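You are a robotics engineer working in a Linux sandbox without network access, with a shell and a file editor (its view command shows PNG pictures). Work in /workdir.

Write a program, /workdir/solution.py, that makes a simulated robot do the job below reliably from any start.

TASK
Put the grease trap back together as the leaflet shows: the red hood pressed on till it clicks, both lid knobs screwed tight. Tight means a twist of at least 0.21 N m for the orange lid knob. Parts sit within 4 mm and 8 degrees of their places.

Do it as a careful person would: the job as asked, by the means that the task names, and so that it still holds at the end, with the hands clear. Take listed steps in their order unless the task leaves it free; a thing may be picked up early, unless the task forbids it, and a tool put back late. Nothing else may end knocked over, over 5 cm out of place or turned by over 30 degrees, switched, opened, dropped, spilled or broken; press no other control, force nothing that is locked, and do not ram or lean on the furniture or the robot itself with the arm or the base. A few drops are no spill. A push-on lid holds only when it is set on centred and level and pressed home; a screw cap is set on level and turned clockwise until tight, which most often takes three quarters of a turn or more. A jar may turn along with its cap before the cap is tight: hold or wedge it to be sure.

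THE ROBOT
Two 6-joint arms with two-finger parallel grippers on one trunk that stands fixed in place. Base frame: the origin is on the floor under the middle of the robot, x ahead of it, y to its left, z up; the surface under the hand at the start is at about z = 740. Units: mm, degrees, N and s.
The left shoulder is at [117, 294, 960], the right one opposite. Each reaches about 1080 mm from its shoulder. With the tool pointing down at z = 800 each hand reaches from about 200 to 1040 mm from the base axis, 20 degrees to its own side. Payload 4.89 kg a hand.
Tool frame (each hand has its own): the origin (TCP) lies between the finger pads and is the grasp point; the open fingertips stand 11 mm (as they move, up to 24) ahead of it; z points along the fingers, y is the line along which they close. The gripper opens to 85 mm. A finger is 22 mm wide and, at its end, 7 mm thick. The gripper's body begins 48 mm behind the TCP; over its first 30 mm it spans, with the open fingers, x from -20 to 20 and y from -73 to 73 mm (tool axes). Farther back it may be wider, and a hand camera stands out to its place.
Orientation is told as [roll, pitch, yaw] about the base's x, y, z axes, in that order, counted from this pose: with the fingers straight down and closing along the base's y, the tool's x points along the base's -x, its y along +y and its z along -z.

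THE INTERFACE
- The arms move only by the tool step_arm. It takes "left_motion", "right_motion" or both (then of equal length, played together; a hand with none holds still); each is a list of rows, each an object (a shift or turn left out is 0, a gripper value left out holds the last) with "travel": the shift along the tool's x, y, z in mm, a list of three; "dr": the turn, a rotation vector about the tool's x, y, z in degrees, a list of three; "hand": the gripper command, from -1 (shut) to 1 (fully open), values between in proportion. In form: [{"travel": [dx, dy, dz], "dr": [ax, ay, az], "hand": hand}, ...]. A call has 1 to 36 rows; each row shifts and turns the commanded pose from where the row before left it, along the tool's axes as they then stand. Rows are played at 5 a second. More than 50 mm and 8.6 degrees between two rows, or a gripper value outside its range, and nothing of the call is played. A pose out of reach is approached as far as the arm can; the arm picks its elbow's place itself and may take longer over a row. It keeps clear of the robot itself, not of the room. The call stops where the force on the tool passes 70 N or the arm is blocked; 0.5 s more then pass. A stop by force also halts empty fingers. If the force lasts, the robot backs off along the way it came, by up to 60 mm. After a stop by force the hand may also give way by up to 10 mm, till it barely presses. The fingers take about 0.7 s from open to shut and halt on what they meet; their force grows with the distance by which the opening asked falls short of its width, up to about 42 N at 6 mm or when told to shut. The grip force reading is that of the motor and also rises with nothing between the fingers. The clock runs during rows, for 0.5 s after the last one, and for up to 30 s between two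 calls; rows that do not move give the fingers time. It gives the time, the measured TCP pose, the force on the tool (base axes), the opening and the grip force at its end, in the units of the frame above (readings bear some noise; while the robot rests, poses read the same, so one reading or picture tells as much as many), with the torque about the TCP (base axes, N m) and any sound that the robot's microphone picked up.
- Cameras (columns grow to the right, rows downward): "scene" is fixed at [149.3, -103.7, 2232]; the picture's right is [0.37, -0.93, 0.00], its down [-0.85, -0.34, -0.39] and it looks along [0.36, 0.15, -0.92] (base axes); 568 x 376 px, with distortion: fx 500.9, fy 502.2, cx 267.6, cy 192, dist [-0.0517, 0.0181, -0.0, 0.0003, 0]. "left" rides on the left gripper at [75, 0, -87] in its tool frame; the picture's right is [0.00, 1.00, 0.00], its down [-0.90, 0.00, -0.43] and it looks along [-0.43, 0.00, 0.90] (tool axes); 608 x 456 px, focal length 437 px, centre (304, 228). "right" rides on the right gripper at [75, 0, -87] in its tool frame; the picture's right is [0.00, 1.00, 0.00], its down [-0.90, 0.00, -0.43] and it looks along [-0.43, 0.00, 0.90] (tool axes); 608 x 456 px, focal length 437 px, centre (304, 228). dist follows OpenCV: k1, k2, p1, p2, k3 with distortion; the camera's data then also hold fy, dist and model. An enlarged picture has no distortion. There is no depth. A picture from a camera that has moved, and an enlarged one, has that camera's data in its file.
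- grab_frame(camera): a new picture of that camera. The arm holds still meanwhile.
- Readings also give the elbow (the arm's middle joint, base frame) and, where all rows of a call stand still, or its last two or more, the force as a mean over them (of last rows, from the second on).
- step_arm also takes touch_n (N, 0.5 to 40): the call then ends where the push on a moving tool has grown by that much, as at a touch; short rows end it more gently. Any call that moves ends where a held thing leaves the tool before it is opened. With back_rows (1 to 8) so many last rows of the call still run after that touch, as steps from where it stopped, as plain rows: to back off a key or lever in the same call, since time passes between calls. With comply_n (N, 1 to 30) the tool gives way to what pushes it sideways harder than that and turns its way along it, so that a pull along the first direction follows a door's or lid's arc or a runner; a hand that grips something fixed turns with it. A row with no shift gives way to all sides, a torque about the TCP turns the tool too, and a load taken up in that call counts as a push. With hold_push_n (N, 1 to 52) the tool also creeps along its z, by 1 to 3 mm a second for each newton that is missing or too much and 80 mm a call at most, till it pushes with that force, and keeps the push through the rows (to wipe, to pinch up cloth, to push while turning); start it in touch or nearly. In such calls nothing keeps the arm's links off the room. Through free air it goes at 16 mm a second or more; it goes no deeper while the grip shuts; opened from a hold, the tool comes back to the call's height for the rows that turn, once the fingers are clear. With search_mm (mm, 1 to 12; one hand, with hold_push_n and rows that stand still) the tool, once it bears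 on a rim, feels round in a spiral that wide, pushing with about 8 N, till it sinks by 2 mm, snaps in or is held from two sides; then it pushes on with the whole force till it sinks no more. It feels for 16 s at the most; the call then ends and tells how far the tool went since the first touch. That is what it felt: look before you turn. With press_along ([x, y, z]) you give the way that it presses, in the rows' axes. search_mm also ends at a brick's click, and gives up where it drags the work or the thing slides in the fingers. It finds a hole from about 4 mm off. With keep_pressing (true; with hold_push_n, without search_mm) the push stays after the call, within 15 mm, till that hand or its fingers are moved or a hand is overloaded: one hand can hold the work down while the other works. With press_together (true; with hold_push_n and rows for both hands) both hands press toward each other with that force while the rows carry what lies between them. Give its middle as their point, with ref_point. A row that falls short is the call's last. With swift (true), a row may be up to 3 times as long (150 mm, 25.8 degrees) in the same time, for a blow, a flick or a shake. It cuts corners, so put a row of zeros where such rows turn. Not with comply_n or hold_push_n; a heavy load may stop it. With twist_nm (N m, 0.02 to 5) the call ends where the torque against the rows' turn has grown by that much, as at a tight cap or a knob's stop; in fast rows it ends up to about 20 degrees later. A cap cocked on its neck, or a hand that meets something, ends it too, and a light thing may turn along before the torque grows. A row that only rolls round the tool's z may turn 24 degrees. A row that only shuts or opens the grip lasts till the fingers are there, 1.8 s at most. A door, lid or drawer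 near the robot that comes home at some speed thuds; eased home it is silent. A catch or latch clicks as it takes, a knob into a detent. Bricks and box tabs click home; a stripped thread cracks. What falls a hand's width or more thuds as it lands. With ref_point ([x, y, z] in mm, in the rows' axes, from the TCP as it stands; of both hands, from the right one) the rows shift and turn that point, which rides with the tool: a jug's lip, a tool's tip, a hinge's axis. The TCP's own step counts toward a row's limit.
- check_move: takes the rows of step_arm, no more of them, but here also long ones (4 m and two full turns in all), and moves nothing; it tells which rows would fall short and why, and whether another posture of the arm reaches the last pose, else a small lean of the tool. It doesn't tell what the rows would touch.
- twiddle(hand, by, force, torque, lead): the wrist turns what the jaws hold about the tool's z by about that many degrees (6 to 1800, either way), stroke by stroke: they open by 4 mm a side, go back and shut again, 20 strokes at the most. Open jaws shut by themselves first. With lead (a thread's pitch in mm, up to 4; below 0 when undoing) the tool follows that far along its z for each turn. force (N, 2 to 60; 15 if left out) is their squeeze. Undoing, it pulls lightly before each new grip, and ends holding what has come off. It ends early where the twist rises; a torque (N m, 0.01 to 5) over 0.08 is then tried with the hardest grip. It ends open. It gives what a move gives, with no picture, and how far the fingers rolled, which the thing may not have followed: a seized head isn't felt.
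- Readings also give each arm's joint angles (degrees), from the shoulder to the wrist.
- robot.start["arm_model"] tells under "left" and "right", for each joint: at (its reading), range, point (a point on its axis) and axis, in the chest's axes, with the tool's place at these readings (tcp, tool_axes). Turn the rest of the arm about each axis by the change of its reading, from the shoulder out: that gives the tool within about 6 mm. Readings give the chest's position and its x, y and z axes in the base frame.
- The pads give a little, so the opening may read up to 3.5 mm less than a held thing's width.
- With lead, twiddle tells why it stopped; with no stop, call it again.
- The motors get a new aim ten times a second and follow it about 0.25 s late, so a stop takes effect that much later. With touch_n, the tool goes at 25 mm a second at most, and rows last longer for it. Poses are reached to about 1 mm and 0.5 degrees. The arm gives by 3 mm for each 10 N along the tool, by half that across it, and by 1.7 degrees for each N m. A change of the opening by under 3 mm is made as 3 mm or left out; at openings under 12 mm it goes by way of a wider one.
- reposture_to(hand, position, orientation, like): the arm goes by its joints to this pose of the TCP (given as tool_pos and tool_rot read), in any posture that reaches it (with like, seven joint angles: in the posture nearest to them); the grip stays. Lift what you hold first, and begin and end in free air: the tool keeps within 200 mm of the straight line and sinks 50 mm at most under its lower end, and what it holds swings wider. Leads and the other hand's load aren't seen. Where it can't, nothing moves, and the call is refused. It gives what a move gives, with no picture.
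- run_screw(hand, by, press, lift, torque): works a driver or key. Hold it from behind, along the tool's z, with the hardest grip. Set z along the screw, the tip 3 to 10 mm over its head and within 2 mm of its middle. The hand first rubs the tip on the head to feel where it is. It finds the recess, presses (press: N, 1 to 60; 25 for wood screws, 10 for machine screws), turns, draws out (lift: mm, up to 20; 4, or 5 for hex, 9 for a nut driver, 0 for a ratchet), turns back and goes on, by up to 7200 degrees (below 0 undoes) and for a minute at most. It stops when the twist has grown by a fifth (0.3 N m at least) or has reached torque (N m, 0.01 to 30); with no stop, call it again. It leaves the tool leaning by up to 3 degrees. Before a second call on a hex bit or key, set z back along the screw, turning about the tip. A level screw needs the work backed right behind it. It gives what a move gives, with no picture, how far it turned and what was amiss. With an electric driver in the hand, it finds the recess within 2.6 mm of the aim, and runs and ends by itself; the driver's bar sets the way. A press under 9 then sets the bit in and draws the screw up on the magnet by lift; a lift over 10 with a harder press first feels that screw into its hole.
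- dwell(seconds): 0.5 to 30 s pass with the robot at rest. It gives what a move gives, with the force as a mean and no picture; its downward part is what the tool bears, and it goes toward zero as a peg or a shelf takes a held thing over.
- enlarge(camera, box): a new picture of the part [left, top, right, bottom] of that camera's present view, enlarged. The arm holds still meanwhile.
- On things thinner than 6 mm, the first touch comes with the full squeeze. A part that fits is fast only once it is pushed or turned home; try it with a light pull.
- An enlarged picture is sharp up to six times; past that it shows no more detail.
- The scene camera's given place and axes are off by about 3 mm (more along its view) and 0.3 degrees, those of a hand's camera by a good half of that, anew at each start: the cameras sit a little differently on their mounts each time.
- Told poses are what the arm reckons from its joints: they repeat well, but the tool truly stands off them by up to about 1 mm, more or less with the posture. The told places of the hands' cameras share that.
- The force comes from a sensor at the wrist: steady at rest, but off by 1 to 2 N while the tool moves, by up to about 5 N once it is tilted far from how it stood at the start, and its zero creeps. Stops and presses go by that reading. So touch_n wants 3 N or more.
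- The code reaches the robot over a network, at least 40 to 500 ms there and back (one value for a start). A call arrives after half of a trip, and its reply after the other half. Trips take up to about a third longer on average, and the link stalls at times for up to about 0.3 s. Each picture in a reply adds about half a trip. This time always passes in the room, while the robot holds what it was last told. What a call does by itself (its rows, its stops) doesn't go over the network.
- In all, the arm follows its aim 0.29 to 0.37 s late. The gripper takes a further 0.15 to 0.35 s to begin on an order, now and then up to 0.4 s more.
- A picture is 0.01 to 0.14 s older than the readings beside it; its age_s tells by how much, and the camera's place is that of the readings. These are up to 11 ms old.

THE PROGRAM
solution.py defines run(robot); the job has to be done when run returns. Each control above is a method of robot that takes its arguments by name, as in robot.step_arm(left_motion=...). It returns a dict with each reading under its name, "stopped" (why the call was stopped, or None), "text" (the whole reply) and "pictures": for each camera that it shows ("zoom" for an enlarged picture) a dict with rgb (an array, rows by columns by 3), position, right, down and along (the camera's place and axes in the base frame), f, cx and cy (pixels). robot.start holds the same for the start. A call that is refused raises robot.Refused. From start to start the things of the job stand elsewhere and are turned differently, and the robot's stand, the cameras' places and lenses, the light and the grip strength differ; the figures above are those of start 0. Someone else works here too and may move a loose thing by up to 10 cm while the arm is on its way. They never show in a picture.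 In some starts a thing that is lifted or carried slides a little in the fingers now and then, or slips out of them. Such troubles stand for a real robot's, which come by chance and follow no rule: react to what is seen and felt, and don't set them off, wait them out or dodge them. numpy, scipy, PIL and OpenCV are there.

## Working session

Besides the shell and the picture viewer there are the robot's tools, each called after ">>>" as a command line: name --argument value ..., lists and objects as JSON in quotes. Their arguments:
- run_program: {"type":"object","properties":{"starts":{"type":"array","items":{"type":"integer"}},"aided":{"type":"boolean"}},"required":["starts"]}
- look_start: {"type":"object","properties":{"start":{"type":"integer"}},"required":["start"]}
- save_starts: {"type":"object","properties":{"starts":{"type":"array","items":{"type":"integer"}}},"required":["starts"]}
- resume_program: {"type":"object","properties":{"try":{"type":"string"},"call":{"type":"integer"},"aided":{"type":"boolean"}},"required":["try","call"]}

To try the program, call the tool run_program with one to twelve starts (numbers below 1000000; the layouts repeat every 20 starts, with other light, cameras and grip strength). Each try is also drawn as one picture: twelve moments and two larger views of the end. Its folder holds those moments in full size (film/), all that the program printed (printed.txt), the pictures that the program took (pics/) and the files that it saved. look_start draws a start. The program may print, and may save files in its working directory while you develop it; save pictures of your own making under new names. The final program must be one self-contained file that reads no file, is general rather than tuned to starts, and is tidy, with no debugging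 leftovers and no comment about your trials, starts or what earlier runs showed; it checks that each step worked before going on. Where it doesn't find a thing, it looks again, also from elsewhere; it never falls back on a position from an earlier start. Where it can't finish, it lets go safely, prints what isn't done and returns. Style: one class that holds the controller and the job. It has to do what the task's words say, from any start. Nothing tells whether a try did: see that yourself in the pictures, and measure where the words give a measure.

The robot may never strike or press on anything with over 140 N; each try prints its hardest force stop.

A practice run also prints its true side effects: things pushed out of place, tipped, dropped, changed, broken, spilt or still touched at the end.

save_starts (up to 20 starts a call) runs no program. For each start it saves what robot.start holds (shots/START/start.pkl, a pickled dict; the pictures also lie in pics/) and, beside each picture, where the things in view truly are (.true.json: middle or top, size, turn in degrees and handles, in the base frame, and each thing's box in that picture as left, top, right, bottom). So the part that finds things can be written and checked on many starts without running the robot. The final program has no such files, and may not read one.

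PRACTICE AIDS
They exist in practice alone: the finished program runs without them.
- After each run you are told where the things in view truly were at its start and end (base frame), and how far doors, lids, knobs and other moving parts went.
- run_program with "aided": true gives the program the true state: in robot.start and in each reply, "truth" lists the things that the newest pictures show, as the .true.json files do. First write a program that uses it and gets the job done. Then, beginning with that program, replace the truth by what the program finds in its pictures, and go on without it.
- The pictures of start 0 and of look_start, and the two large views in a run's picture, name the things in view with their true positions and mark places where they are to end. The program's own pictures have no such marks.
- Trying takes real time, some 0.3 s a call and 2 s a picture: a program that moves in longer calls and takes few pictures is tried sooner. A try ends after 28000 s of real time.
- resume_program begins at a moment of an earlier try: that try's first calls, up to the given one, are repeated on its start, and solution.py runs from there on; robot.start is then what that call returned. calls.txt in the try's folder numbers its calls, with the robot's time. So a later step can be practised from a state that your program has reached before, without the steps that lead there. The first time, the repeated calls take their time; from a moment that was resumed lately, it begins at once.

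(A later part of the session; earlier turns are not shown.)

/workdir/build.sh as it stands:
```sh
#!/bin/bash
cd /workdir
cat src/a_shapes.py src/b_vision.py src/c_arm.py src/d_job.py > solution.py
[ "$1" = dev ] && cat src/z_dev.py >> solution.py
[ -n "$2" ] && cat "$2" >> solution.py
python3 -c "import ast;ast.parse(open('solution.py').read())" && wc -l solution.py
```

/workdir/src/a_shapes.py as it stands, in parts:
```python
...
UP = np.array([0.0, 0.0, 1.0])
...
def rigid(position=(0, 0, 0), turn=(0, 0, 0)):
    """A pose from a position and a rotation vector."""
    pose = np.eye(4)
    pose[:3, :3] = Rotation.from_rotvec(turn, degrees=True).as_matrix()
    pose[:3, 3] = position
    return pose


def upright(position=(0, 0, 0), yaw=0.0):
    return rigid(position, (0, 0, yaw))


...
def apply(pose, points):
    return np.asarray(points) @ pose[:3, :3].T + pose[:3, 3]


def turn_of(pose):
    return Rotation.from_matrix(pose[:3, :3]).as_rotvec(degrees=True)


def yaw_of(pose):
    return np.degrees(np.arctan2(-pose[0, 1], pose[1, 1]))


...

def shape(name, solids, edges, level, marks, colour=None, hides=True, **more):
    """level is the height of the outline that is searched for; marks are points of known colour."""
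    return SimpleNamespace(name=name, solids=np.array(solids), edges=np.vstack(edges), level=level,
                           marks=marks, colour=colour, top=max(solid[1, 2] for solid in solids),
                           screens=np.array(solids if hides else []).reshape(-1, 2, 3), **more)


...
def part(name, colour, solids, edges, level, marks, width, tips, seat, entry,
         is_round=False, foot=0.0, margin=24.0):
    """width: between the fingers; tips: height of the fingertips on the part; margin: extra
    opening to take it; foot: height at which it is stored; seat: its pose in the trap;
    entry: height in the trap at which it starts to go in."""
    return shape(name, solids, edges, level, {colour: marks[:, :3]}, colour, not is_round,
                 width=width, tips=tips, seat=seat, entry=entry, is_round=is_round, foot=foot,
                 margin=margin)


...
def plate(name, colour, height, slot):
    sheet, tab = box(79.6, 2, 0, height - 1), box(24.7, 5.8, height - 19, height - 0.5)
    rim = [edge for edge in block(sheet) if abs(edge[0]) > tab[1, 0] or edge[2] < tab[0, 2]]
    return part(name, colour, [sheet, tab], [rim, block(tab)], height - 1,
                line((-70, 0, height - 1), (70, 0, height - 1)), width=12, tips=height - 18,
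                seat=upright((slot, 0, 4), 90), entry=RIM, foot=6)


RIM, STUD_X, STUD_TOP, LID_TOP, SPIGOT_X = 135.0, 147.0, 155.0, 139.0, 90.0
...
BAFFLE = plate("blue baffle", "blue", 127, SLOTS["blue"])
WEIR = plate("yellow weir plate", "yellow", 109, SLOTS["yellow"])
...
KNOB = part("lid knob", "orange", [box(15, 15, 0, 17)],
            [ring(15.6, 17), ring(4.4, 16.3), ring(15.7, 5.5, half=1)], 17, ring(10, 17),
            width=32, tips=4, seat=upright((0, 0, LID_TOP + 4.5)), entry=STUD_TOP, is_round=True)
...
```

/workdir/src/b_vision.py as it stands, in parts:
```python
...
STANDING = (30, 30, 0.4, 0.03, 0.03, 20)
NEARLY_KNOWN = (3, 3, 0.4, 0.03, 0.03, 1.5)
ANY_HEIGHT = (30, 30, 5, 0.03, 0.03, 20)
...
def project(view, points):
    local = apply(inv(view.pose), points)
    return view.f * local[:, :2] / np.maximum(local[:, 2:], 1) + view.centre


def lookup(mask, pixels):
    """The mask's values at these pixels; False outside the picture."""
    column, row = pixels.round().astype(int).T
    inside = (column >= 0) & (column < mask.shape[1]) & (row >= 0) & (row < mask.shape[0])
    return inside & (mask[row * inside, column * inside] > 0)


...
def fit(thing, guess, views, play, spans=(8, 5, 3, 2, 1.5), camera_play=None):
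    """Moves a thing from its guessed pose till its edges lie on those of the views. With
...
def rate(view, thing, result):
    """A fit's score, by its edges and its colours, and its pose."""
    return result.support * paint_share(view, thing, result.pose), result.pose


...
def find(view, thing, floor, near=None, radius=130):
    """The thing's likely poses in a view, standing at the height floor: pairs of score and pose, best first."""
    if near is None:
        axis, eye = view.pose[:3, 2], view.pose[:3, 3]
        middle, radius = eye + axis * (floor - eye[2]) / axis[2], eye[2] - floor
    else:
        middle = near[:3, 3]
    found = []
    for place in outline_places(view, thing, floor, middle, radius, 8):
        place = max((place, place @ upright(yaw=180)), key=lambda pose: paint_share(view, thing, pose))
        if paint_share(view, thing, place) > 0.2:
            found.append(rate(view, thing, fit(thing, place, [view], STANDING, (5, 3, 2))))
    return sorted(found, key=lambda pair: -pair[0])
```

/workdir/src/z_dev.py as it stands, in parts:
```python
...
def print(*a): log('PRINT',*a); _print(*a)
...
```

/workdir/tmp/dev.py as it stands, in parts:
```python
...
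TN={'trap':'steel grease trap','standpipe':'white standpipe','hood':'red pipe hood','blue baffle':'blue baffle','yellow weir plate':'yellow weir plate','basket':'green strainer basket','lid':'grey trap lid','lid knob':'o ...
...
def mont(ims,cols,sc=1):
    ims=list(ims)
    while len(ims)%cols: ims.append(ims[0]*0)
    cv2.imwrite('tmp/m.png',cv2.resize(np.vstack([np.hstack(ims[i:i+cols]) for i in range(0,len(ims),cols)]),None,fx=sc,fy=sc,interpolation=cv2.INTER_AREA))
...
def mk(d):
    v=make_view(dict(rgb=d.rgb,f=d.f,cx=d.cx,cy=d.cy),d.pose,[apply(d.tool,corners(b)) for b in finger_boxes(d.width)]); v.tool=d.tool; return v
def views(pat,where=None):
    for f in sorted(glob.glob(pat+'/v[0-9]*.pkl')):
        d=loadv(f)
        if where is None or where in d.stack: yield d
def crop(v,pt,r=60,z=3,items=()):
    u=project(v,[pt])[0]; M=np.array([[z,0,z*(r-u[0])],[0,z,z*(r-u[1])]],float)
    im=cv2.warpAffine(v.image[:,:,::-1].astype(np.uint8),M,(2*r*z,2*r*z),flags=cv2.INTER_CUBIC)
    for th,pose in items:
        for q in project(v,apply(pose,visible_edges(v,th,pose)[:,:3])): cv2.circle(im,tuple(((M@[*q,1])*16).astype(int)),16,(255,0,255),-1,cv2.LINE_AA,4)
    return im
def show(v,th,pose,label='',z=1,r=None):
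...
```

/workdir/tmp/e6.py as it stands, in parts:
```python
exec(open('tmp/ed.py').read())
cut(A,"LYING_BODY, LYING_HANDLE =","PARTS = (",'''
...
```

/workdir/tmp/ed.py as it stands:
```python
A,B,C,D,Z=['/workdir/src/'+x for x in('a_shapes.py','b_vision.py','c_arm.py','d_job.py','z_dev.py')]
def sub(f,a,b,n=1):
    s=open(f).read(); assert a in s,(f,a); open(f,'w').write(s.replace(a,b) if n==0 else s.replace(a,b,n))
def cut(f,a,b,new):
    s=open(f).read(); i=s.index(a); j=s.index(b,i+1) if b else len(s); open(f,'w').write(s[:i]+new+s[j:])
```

>>> run_program --starts '[3,12,16,17]' --aided true

```text
start 3: the program ran to its end; ended at 141 s after 72 calls; force stops 0; side effects: trap thumb nut on the floor; picture: runs/022_start3/film.png
truly, at the start (base frame, mm): steel grease trap middle [656.0, 6.0, 817.0], turned -93.0 degrees; yellow weir plate middle [667.0, 327.0, 800.0], turned -96.0 degrees; blue baffle middle [662.0, 278.0, 809.0], turned -96.0 degrees; green strainer basket middle [819.0, 398.0, 792.0], turned -169.0 degrees; white standpipe middle [493.0, 232.0, 769.0], turned -81.0 degrees; grey trap lid middle [623.0, -279.0, 759.0], turned 3.0 degrees; red pipe hood middle [564.0, 443.0, 753.0], turned -17.0 degrees; orange lid knob middle [464.0, 134.0, 748.0], turned -139.0 degrees; orange lid knob middle [526.0, -441.0, 748.0], turned -107.0 degrees; baffle stand middle [664.0, 302.0, 756.0], turned -96.0 degrees; blue stacking post middle [620.0, 630.0, 775.0], turned -90.0 degrees; blue stacking post middle [690.0, 630.0, 775.0], turned -90.0 degrees; yellow divider middle [615.0, 696.0, 776.0], turned 0.0 degrees; yellow divider middle [615.0, 732.0, 776.0], turned 0.0 degrees
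truly, at the end (base frame, mm): steel grease trap middle [656.0, 6.0, 817.0], turned -93.0 degrees; yellow weir plate middle [661.0, 324.0, 800.0], turned -96.0 degrees; blue baffle middle [663.0, 277.0, 809.0], turned -96.0 degrees; green strainer basket middle [819.0, 398.0, 792.0], turned -169.0 degrees; white standpipe middle [537.0, 225.0, 769.0], turned -82.0 degrees; grey trap lid middle [623.0, -279.0, 759.0], turned 3.0 degrees; red pipe hood middle [573.0, 426.0, 753.0], turned -16.0 degrees; orange lid knob middle [526.0, -441.0, 748.0], turned -107.0 degrees; baffle stand middle [664.0, 303.0, 756.0], turned -96.0 degrees

start 12: the program ran to its end; ended at 135 s after 63 calls; force stops 0; side effects: none; picture: runs/022_start12/film.png
truly, at the start (base frame, mm): steel grease trap middle [576.0, 11.0, 817.0], turned -31.0 degrees; yellow weir plate middle [622.0, 275.0, 800.0], turned -96.0 degrees; blue baffle middle [616.0, 225.0, 809.0], turned -96.0 degrees; green strainer basket middle [631.0, 438.0, 792.0], turned -41.0 degrees; white standpipe middle [394.0, 230.0, 769.0], turned 139.0 degrees; grey trap lid middle [571.0, -307.0, 759.0], turned 175.0 degrees; red pipe hood middle [403.0, 352.0, 753.0], turned 15.0 degrees; orange lid knob middle [473.0, 425.0, 748.0], turned -141.0 degrees; orange lid knob middle [619.0, -484.0, 748.0], turned -112.0 degrees; baffle stand middle [619.0, 250.0, 756.0], turned -96.0 degrees; leaflet middle [908.0, -50.0, 873.0], turned -96.0 degrees
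truly, at the end (base frame, mm): steel grease trap middle [576.0, 11.0, 817.0], turned -31.0 degrees; yellow weir plate middle [614.0, 272.0, 800.0], turned -96.0 degrees; blue baffle middle [620.0, 220.0, 809.0], turned -96.0 degrees; green strainer basket middle [631.0, 438.0, 792.0], turned -41.0 degrees; white standpipe middle [500.0, 217.0, 762.0], turned 78.0 degrees; grey trap lid middle [571.0, -307.0, 759.0], turned 175.0 degrees; red pipe hood middle [498.0, 328.0, 753.0], turned 12.0 degrees; orange lid knob middle [473.0, 425.0, 748.0], turned -152.0 degrees; orange lid knob middle [619.0, -484.0, 748.0], turned -112.0 degrees; red clip middle [500.0, 625.0, 752.0], turned -90.0 degrees; blue stacking post middle [570.0, 630.0, 775.0], turned -90.0 degrees; baffle stand middle [619.0, 250.0, 756.0], turned -96.0 degrees; blue stacking post middle [640.0, 630.0, 775.0], turned -90.0 degrees; yellow divider middle [565.0, 696.0, 776.0], turned 0.0 degrees; yellow divider middle [565.0, 732.0, 776.0], turned 0.0 degrees; white roller middle [605.0, -835.0, 750.0], turned -90.0 degrees

start 16: the program ran to its end; ended at 160 s after 72 calls; force stops 0; side effects: none; picture: runs/022_start16/film.png
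truly, at the start (base frame, mm): steel grease trap middle [769.0, 74.0, 817.0], turned -98.0 degrees; yellow weir plate middle [777.0, 356.0, 800.0], turned -75.0 degrees; blue baffle middle [790.0, 308.0, 809.0], turned -75.0 degrees; green strainer basket middle [876.0, 527.0, 792.0], turned -1.0 degrees; white standpipe middle [603.0, 415.0, 769.0], turned -54.0 degrees; grey trap lid middle [741.0, -215.0, 759.0], turned 1.0 degrees; red pipe hood middle [601.0, -4.0, 753.0], turned -64.0 degrees; orange lid knob middle [605.0, 184.0, 748.0], turned 56.0 degrees; orange lid knob middle [649.0, -384.0, 748.0], turned 108.0 degrees; baffle stand middle [784.0, 332.0, 756.0], turned -75.0 degrees
truly, at the end (base frame, mm): steel grease trap middle [769.0, 74.0, 817.0], turned -98.0 degrees; yellow weir plate middle [777.0, 357.0, 800.0], turned -75.0 degrees; blue baffle middle [789.0, 311.0, 810.0], turned -75.0 degrees; green strainer basket middle [876.0, 527.0, 792.0], turned -1.0 degrees; white standpipe middle [662.0, 434.0, 769.0], turned -47.0 degrees; grey trap lid middle [741.0, -215.0, 759.0], turned 1.0 degrees; red pipe hood middle [601.0, -4.0, 753.0], turned -66.0 degrees; orange lid knob middle [606.0, 184.0, 748.0], turned 61.0 degrees; baffle stand middle [784.0, 332.0, 756.0], turned -75.0 degrees

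start 17: the program ran to its end; ended at 142 s after 72 calls; force stops 0; side effects: none; picture: runs/022_start17/film.png
truly, at the start (base frame, mm): steel grease trap middle [672.0, 33.0, 817.0], turned -5.0 degrees; yellow weir plate middle [821.0, 259.0, 800.0], turned -105.0 degrees; blue baffle middle [808.0, 211.0, 809.0], turned -105.0 degrees; green strainer basket middle [703.0, 465.0, 792.0], turned 122.0 degrees; white standpipe middle [667.0, 209.0, 769.0], turned 101.0 degrees; grey trap lid middle [702.0, -293.0, 759.0], turned 10.0 degrees; red pipe hood middle [507.0, 269.0, 753.0], turned -75.0 degrees; orange lid knob middle [579.0, 383.0, 748.0], turned -116.0 degrees; orange lid knob middle [685.0, -459.0, 748.0], turned 103.0 degrees; baffle stand middle [815.0, 235.0, 756.0], turned -105.0 degrees; blue stacking post middle [670.0, 630.0, 775.0], turned -90.0 degrees
truly, at the end (base frame, mm): steel grease trap middle [672.0, 33.0, 817.0], turned -5.0 degrees; yellow weir plate middle [822.0, 263.0, 800.0], turned -105.0 degrees; blue baffle middle [810.0, 205.0, 809.0], turned -105.0 degrees; green strainer basket middle [703.0, 465.0, 792.0], turned 122.0 degrees; white standpipe middle [708.0, 202.0, 772.0], turned 97.0 degrees; grey trap lid middle [702.0, -293.0, 759.0], turned 10.0 degrees; red pipe hood middle [502.0, 224.0, 753.0], turned -76.0 degrees; orange lid knob middle [570.0, 279.0, 748.0], turned 88.0 degrees; orange lid knob middle [685.0, -459.0, 748.0], turned 103.0 degrees; red clip middle [600.0, 625.0, 752.0], turned -90.0 degrees; blue stacking post middle [670.0, 630.0, 775.0], turned -90.0 degrees; blue stacking post middle [740.0, 630.0, 775.0], turned -90.0 degrees; baffle stand middle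 [815.0, 235.0, 756.0], turned -105.0 degrees; yellow divider middle [665.0, 696.0, 776.0], turned 0.0 degrees
```

```bash
cd /workdir; grep -h -E "DROPPED|^X" runs/022_start*/log.txt | cut -c1-170; cat > tmp/q20.py <<'E'
exec(open('tmp/dev.py').read())
ims=[]
for st in (3,12,16,17):
  for d in list(views('runs/022_start%d'%st))[3:6]:
    v=mk(d); T=d.truth; T=T.get('things',T) if isinstance(T,dict) else T
    t=[t for t in T if t['name']==TN['standpipe']]
    if t: ims.append(crop(v,t[0]['centre'],r=60,z=2)); print(d.file,t[0]['centre'],t[0]['tilt'],t[0]['yaw'])
mont(ims,4)
E
python3 tmp/q20.py
```

```text
DROPPED standpipe 40 from [394.2 229.9 740.6] ([500.0, 217.0, 762.0], 78.0, 95, [727.0, 798.0])
X the hood is not where it was
DROPPED blue baffle 50 from [617.3 226.  746.3] ([620.0, 222.0, 809.0], -96.0, 3, [746.0, 873.0])
DROPPED yellow weir plate 80 from [622.1 275.9 746.4] ([614.0, 272.0, 800.0], -96.0, 5, [746.0, 855.0])
DROPPED lid knob 70 from [473.3 426.  740.2] ([473.0, 425.0, 748.0], -152.0, 0, [740.0, 757.0])
DROPPED standpipe 40 from [603.8 415.5 741.2] ([662.0, 434.0, 769.0], -47.0, 0, [740.0, 798.0])
DROPPED hood 70 from [601.9  -4.9 741.2] ([601.0, -4.0, 753.0], -66.0, 0, [740.0, 766.0])
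DROPPED blue baffle 50 from [791.9 308.3 746.2] ([789.0, 311.0, 810.0], -75.0, 2, [746.0, 873.0])
DROPPED yellow weir plate 80 from [779.3 356.7 746.2] ([777.0, 357.0, 800.0], -75.0, 0, [746.0, 855.0])
DROPPED lid knob 70 from [606.6 183.8 740.6] ([606.0, 184.0, 748.0], 61.0, 0, [740.0, 757.0])
DROPPED standpipe 40 from [667.7 210.  738.5] ([708.0, 202.0, 772.0], 97.0, 8, [739.0, 804.0])
DROPPED hood 70 from [507.8 270.3 739. ] ([502.0, 224.0, 753.0], -76.0, 0, [740.0, 766.0])
DROPPED blue baffle 50 from [809.7 211.3 745.8] ([810.0, 205.0, 809.0], -105.0, 5, [746.0, 873.0])
DROPPED yellow weir plate 80 from [821.8 260.  745.5] ([822.0, 263.0, 800.0], -105.0, 5, [746.0, 855.0])
DROPPED lid knob 70 from [578.7 383.6 739.1] ([570.0, 279.0, 748.0], 88.0, 180, [740.0, 757.0])
DROPPED standpipe 40 from [492.1 232.1 740. ] ([537.0, 225.0, 769.0], -82.0, 0, [740.0, 798.0])
DROPPED hood 70 from [563.4 442.5 740.3] ([573.0, 426.0, 753.0], -16.0, 0, [740.0, 766.0])
DROPPED blue baffle 50 from [661.9 277.5 746. ] ([663.0, 277.0, 809.0], -96.0, 0, [746.0, 873.0])
DROPPED yellow weir plate 80 from [666.6 326.9 746. ] ([661.0, 324.0, 800.0], -96.0, 5, [746.0, 855.0])
DROPPED lid knob 70 from [463.6 133.7 739.8] ([526.0, -441.0, 748.0], -107.0, 0, [740.0, 757.0])
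runs/022_start3/v004.pkl [537.0, 225.0, 769.0] 0 -82.0
runs/022_start3/v005.pkl [537.0, 225.0, 769.0] 0 -82.0
runs/022_start3/v006.pkl [537.0, 225.0, 769.0] 0 -82.0
runs/022_start12/v004.pkl [500.0, 217.0, 762.0] 95 78.0
runs/022_start12/v005.pkl [500.0, 217.0, 762.0] 95 78.0
runs/022_start12/v006.pkl [500.0, 217.0, 762.0] 95 78.0
runs/022_start16/v004.pkl [662.0, 434.0, 769.0] 0 -47.0
runs/022_start16/v005.pkl [662.0, 434.0, 769.0] 0 -47.0
runs/022_start16/v006.pkl [662.0, 434.0, 769.0] 0 -47.0
runs/022_start17/v004.pkl [708.0, 202.0, 772.0] 8 97.0
runs/022_start17/v005.pkl [708.0, 202.0, 772.0] 8 97.0
runs/022_start17/v006.pkl [708.0, 202.0, 772.0] 8 97.0
```

View /workdir/tmp/m.png

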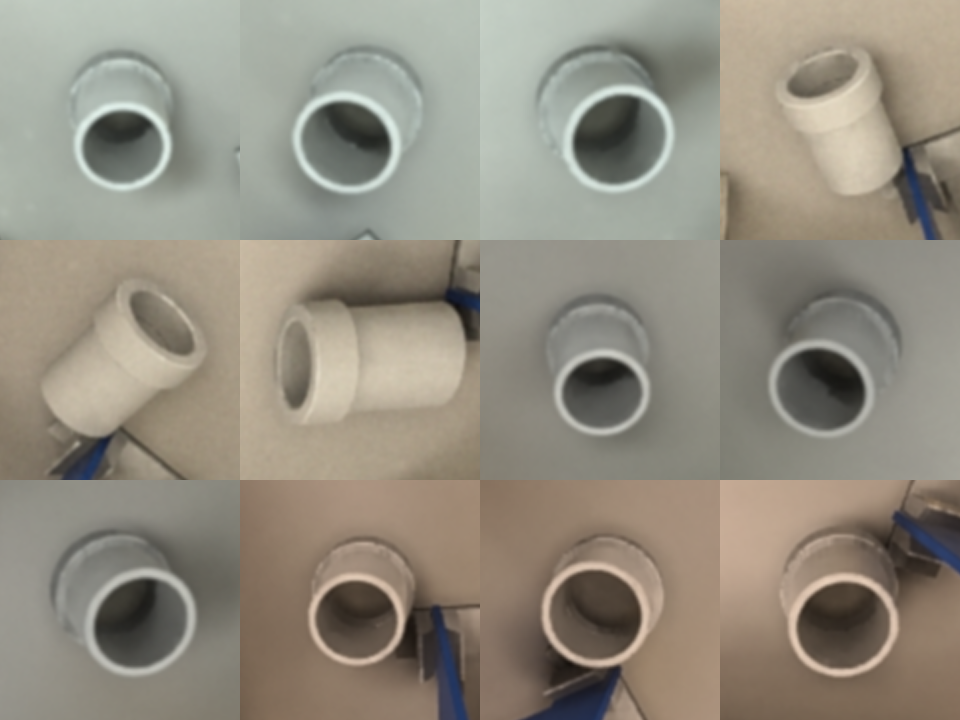

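```bash
cd /workdir; cat > tmp/q20.py <<'E'
exec(open('tmp/dev.py').read())
ims=[]
for st in (3,12,16,17):
  for d in [d for d in views('runs/022_start%d'%st) if d.stack[-1]=='drop'][1:]:
    v=mk(d); T=d.truth; T=T.get('things',T) if isinstance(T,dict) else T
    for th in (BAFFLE,WEIR,KNOB):
      for t in T:
        if t['name']==TN[th.name] and t['tilt']>1:
            g=upright((*t['centre'][:2],740+th.foot),t['yaw']+90)
            if not lookup(v.usable,project(v,[t['centre']]))[0]: continue
            f=find(v,th,740+th.foot,g); r=fit(th,f[0][1] if f else g,[v],(30,30,.4,4,.03,20),(8,5,3,2))
            print(d.file,th.name,t['tilt'],[round(s,2) for s,p in f[:2]],round(r.support,2),turn_of(inv(upright(yaw=yaw_of(r.pose)))@r.pose).round(1))
            if th is KNOB: ims.append(crop(v,t['centre'],r=40,z=5))
d=[d for d in views('runs/022_start16') if d.stack[-1]=='drop'][-1]; ims.append(crop(mk(d),[606,184,748],r=40,z=5))
mont(ims,2)
E
python3 tmp/q20.py
```

```text
runs/022_start3/v018.pkl yellow weir plate 5 [np.float64(0.49), np.float64(0.27)] 0.46 [0.3 0.  0. ]
runs/022_start12/v012.pkl blue baffle 3 [np.float64(0.52), np.float64(0.26)] 0.68 [-2.2  0.  -0. ]
runs/022_start12/v016.pkl blue baffle 5 [np.float64(0.49), np.float64(0.16)] 0.7 [-2.6  0.  -0. ]
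runs/022_start12/v016.pkl yellow weir plate 5 [np.float64(0.51), np.float64(0.34)] 0.52 [1.7 0.  0. ]
runs/022_start16/v014.pkl blue baffle 2 [np.float64(0.51), np.float64(0.19)] 0.52 [-0.7  0.  -0. ]
runs/022_start16/v018.pkl blue baffle 2 [np.float64(0.53), np.float64(0.23)] 0.58 [0.7 0.  0. ]
runs/022_start17/v014.pkl blue baffle 5 [np.float64(0.5), np.float64(0.1)] 0.43 [ 2.3 -0.  -0. ]
runs/022_start17/v018.pkl blue baffle 5 [np.float64(0.36), np.float64(0.15)] 0.68 [-3.1  0.1 -0. ]
runs/022_start17/v018.pkl yellow weir plate 5 [np.float64(0.5), np.float64(0.32)] 0.5 [-1.5 -0.   0. ]
runs/022_start17/v022.pkl blue baffle 5 [] 0.4 [1.9 0.  0. ]
runs/022_start17/v022.pkl yellow weir plate 5 [np.float64(0.34), np.float64(0.32)] 0.37 [ 1.1 -0.  -0. ]
runs/022_start17/v022.pkl lid knob 180 [np.float64(0.85)] 0.87 [-0. -0.  0.]
```

View /workdir/tmp/m.png

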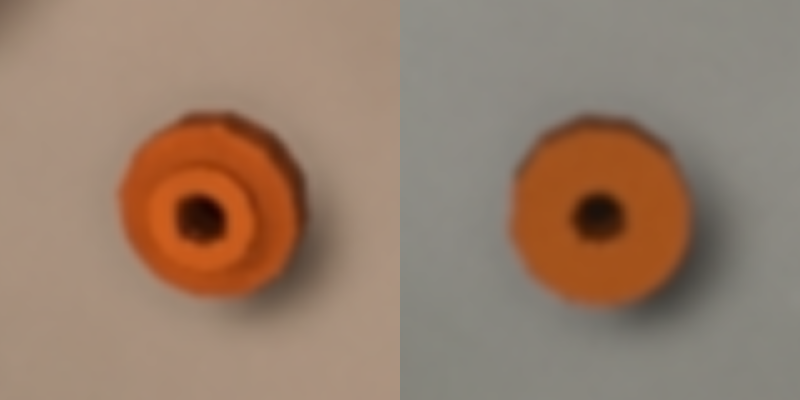

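```bash
cd /workdir; cat > tmp/e7.py <<'E'
exec(open('tmp/ed.py').read())
sub(A,"def shape(name, solids, edges, level, marks, colour=None, hides=True, **more):\n    \"\"\"level is the height of the outline that is searched for; marks are points of known colour.\"\"\"",
"def shape(name, solids, edges, level, marks, colour=None, hides=True, tilts=(), **more):\n    \"\"\"level: the height of the outline that is searched for; marks: points of known colour;\n    tilts: the angles about its x at which it may also stand.\"\"\"")
sub(A,"marks=marks, colour=colour, top=","marks=marks, colour=colour, tilts=tilts, top=")
sub(A,"is_round=False, foot=0.0, margin=24.0):","is_round=False, foot=0.0, margin=24.0, **more):")
sub(A,"                 margin=margin)","                 margin=margin, **more)")
sub(A,"entry=RIM, foot=6)","entry=RIM, foot=6, tilts=(-5, -2.5, 2.5, 5))")
sub(B,"NEARLY_KNOWN =","TILTED = (30, 30, 0.4, 1, 0.03, 20)\nNEARLY_KNOWN =")
sub(B,"""            found.append(rate(view, thing, fit(thing, place, [view], STANDING, (5, 3, 2))))
""","""            found.append(rate(view, thing, fit(thing, place, [view], STANDING, (5, 3, 2))))
            for tilt in thing.tilts if 0.2 < found[-1][0] < 0.7 else ():
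                tilted = place @ rigid(thing.level * UP, (tilt, 0, 0)) @ rigid(-thing.level * UP)
                found.append(rate(view, thing, fit(thing, tilted, [view], TILTED, (5, 3, 2))))
""")
E
python3 tmp/e7.py; cat > tmp/q20.py <<'E'
exec(open('tmp/dev.py').read())
ims=[]
for st in (3,12,16,17):
  for d in list(views('runs/022_start%d'%st))[10:]:
    if d.hold: continue
    v=mk(d); T=d.truth; T=T.get('things',T) if isinstance(T,dict) else T
    for th in (BAFFLE,WEIR):
      for t in T:
        if t['name']==TN[th.name] and t['tilt']>1:
            g=upright((*t['centre'][:2],740+th.foot),t['yaw']+90)
            if not lookup(v.usable,project(v,[t['centre']]))[0]: continue
            f=find(v,th,740+th.foot,g)
            if f: p=f[0][1]; print(d.file,d.stack[-1],th.name,t['tilt'],[round(float(s),2) for s,p in f[:3]],turn_of(inv(upright(yaw=yaw_of(p)))@p).round(1),(apply(p,[0,0,th.top/2])-t['centre']).round(1))
            else: print(d.file,th.name,'none')
            if f and d.stack[-1]=='drop': ims.append(show(v,th,p,'%.2f'%f[0][0],z=1,r=170))
mont(ims[:9],3)
E
python3 tmp/q20.py
```

```text
runs/022_start3/v018.pkl drop yellow weir plate 5 [0.69, 0.67, 0.56] [-5.3  0.  -0. ] [-0.2 -0.4  0.3]
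runs/022_start12/v012.pkl drop blue baffle 3 [0.69, 0.59, 0.58] [-2.4  0.  -0. ] [ 0.4 -0.5  0.4]
runs/022_start12/v013.pkl sight_source blue baffle 3 [0.72, 0.61, 0.53] [-3.3 -0.   0. ] [-0.1  0.6  0.7]
runs/022_start12/v014.pkl sight_source blue baffle 3 [0.57, 0.54, 0.46] [-5.1  0.  -0. ] [-0.8  2.3  0.3]
runs/022_start12/v016.pkl drop blue baffle 5 [0.71, 0.68, 0.49] [-2.6 -0.   0. ] [-0.3 -2.5  0.2]
runs/022_start12/v016.pkl drop yellow weir plate 5 [0.67, 0.66, 0.55] [-4.9 -0.   0. ] [0.  0.9 0.4]
runs/022_start12/v017.pkl yellow weir plate none
runs/022_start16/v014.pkl drop blue baffle 2 [0.75, 0.58, 0.57] [-3.1 -0.   0. ] [ 1.9 -1.5 -0.6]
runs/022_start16/v015.pkl sight_source blue baffle 2 [0.73, 0.59, 0.59] [-3.8 -0.   0. ] [ 1.8 -1.8  0.3]
runs/022_start16/v016.pkl sight_source blue baffle 2 [0.55, 0.4, 0.39] [-4.7  0.2 -0. ] [ 1.8 -2.4  0.2]
runs/022_start16/v018.pkl drop blue baffle 2 [0.65, 0.61, 0.54] [-4.5 -0.   0. ] [ 2.3 -3.2 -0.3]
runs/022_start17/v014.pkl drop blue baffle 5 [0.68, 0.5, 0.49] [-4.6  0.  -0. ] [ 1.  -0.   0.3]
runs/022_start17/v015.pkl sight_source blue baffle 5 [0.57, 0.51, 0.34] [-2.2  0.  -0. ] [-1.8 -0.4  0.2]
runs/022_start17/v016.pkl sight_source blue baffle 5 [0.63, 0.59, 0.54] [-2.9 -0.   0. ] [ 1.3 -0.5 -0.3]
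runs/022_start17/v018.pkl drop blue baffle 5 [0.54, 0.48, 0.36] [-5.6  0.2 -0. ] [1.  2.6 0.3]
runs/022_start17/v018.pkl drop yellow weir plate 5 [0.73, 0.59, 0.52] [ 4.7 -0.  -0. ] [1.2 0.6 0.3]
runs/022_start17/v022.pkl blue baffle none
runs/022_start17/v022.pkl drop yellow weir plate 5 [0.58, 0.54, 0.43] [ 4.9 -0.2 -0. ] [-2.   1.5  0.2]
```

View /workdir/tmp/m.png

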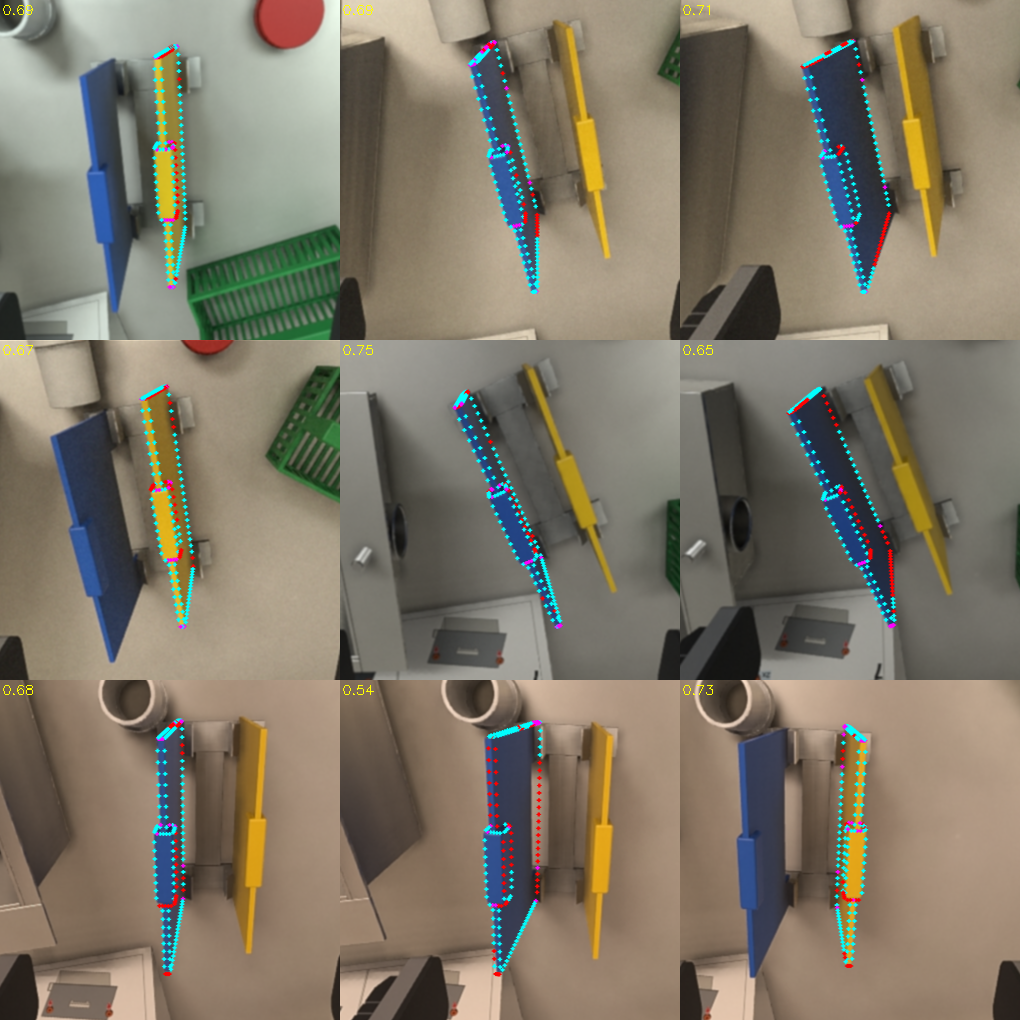

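```bash
cd /workdir; ./build.sh dev
```

```text
1221 solution.py
```

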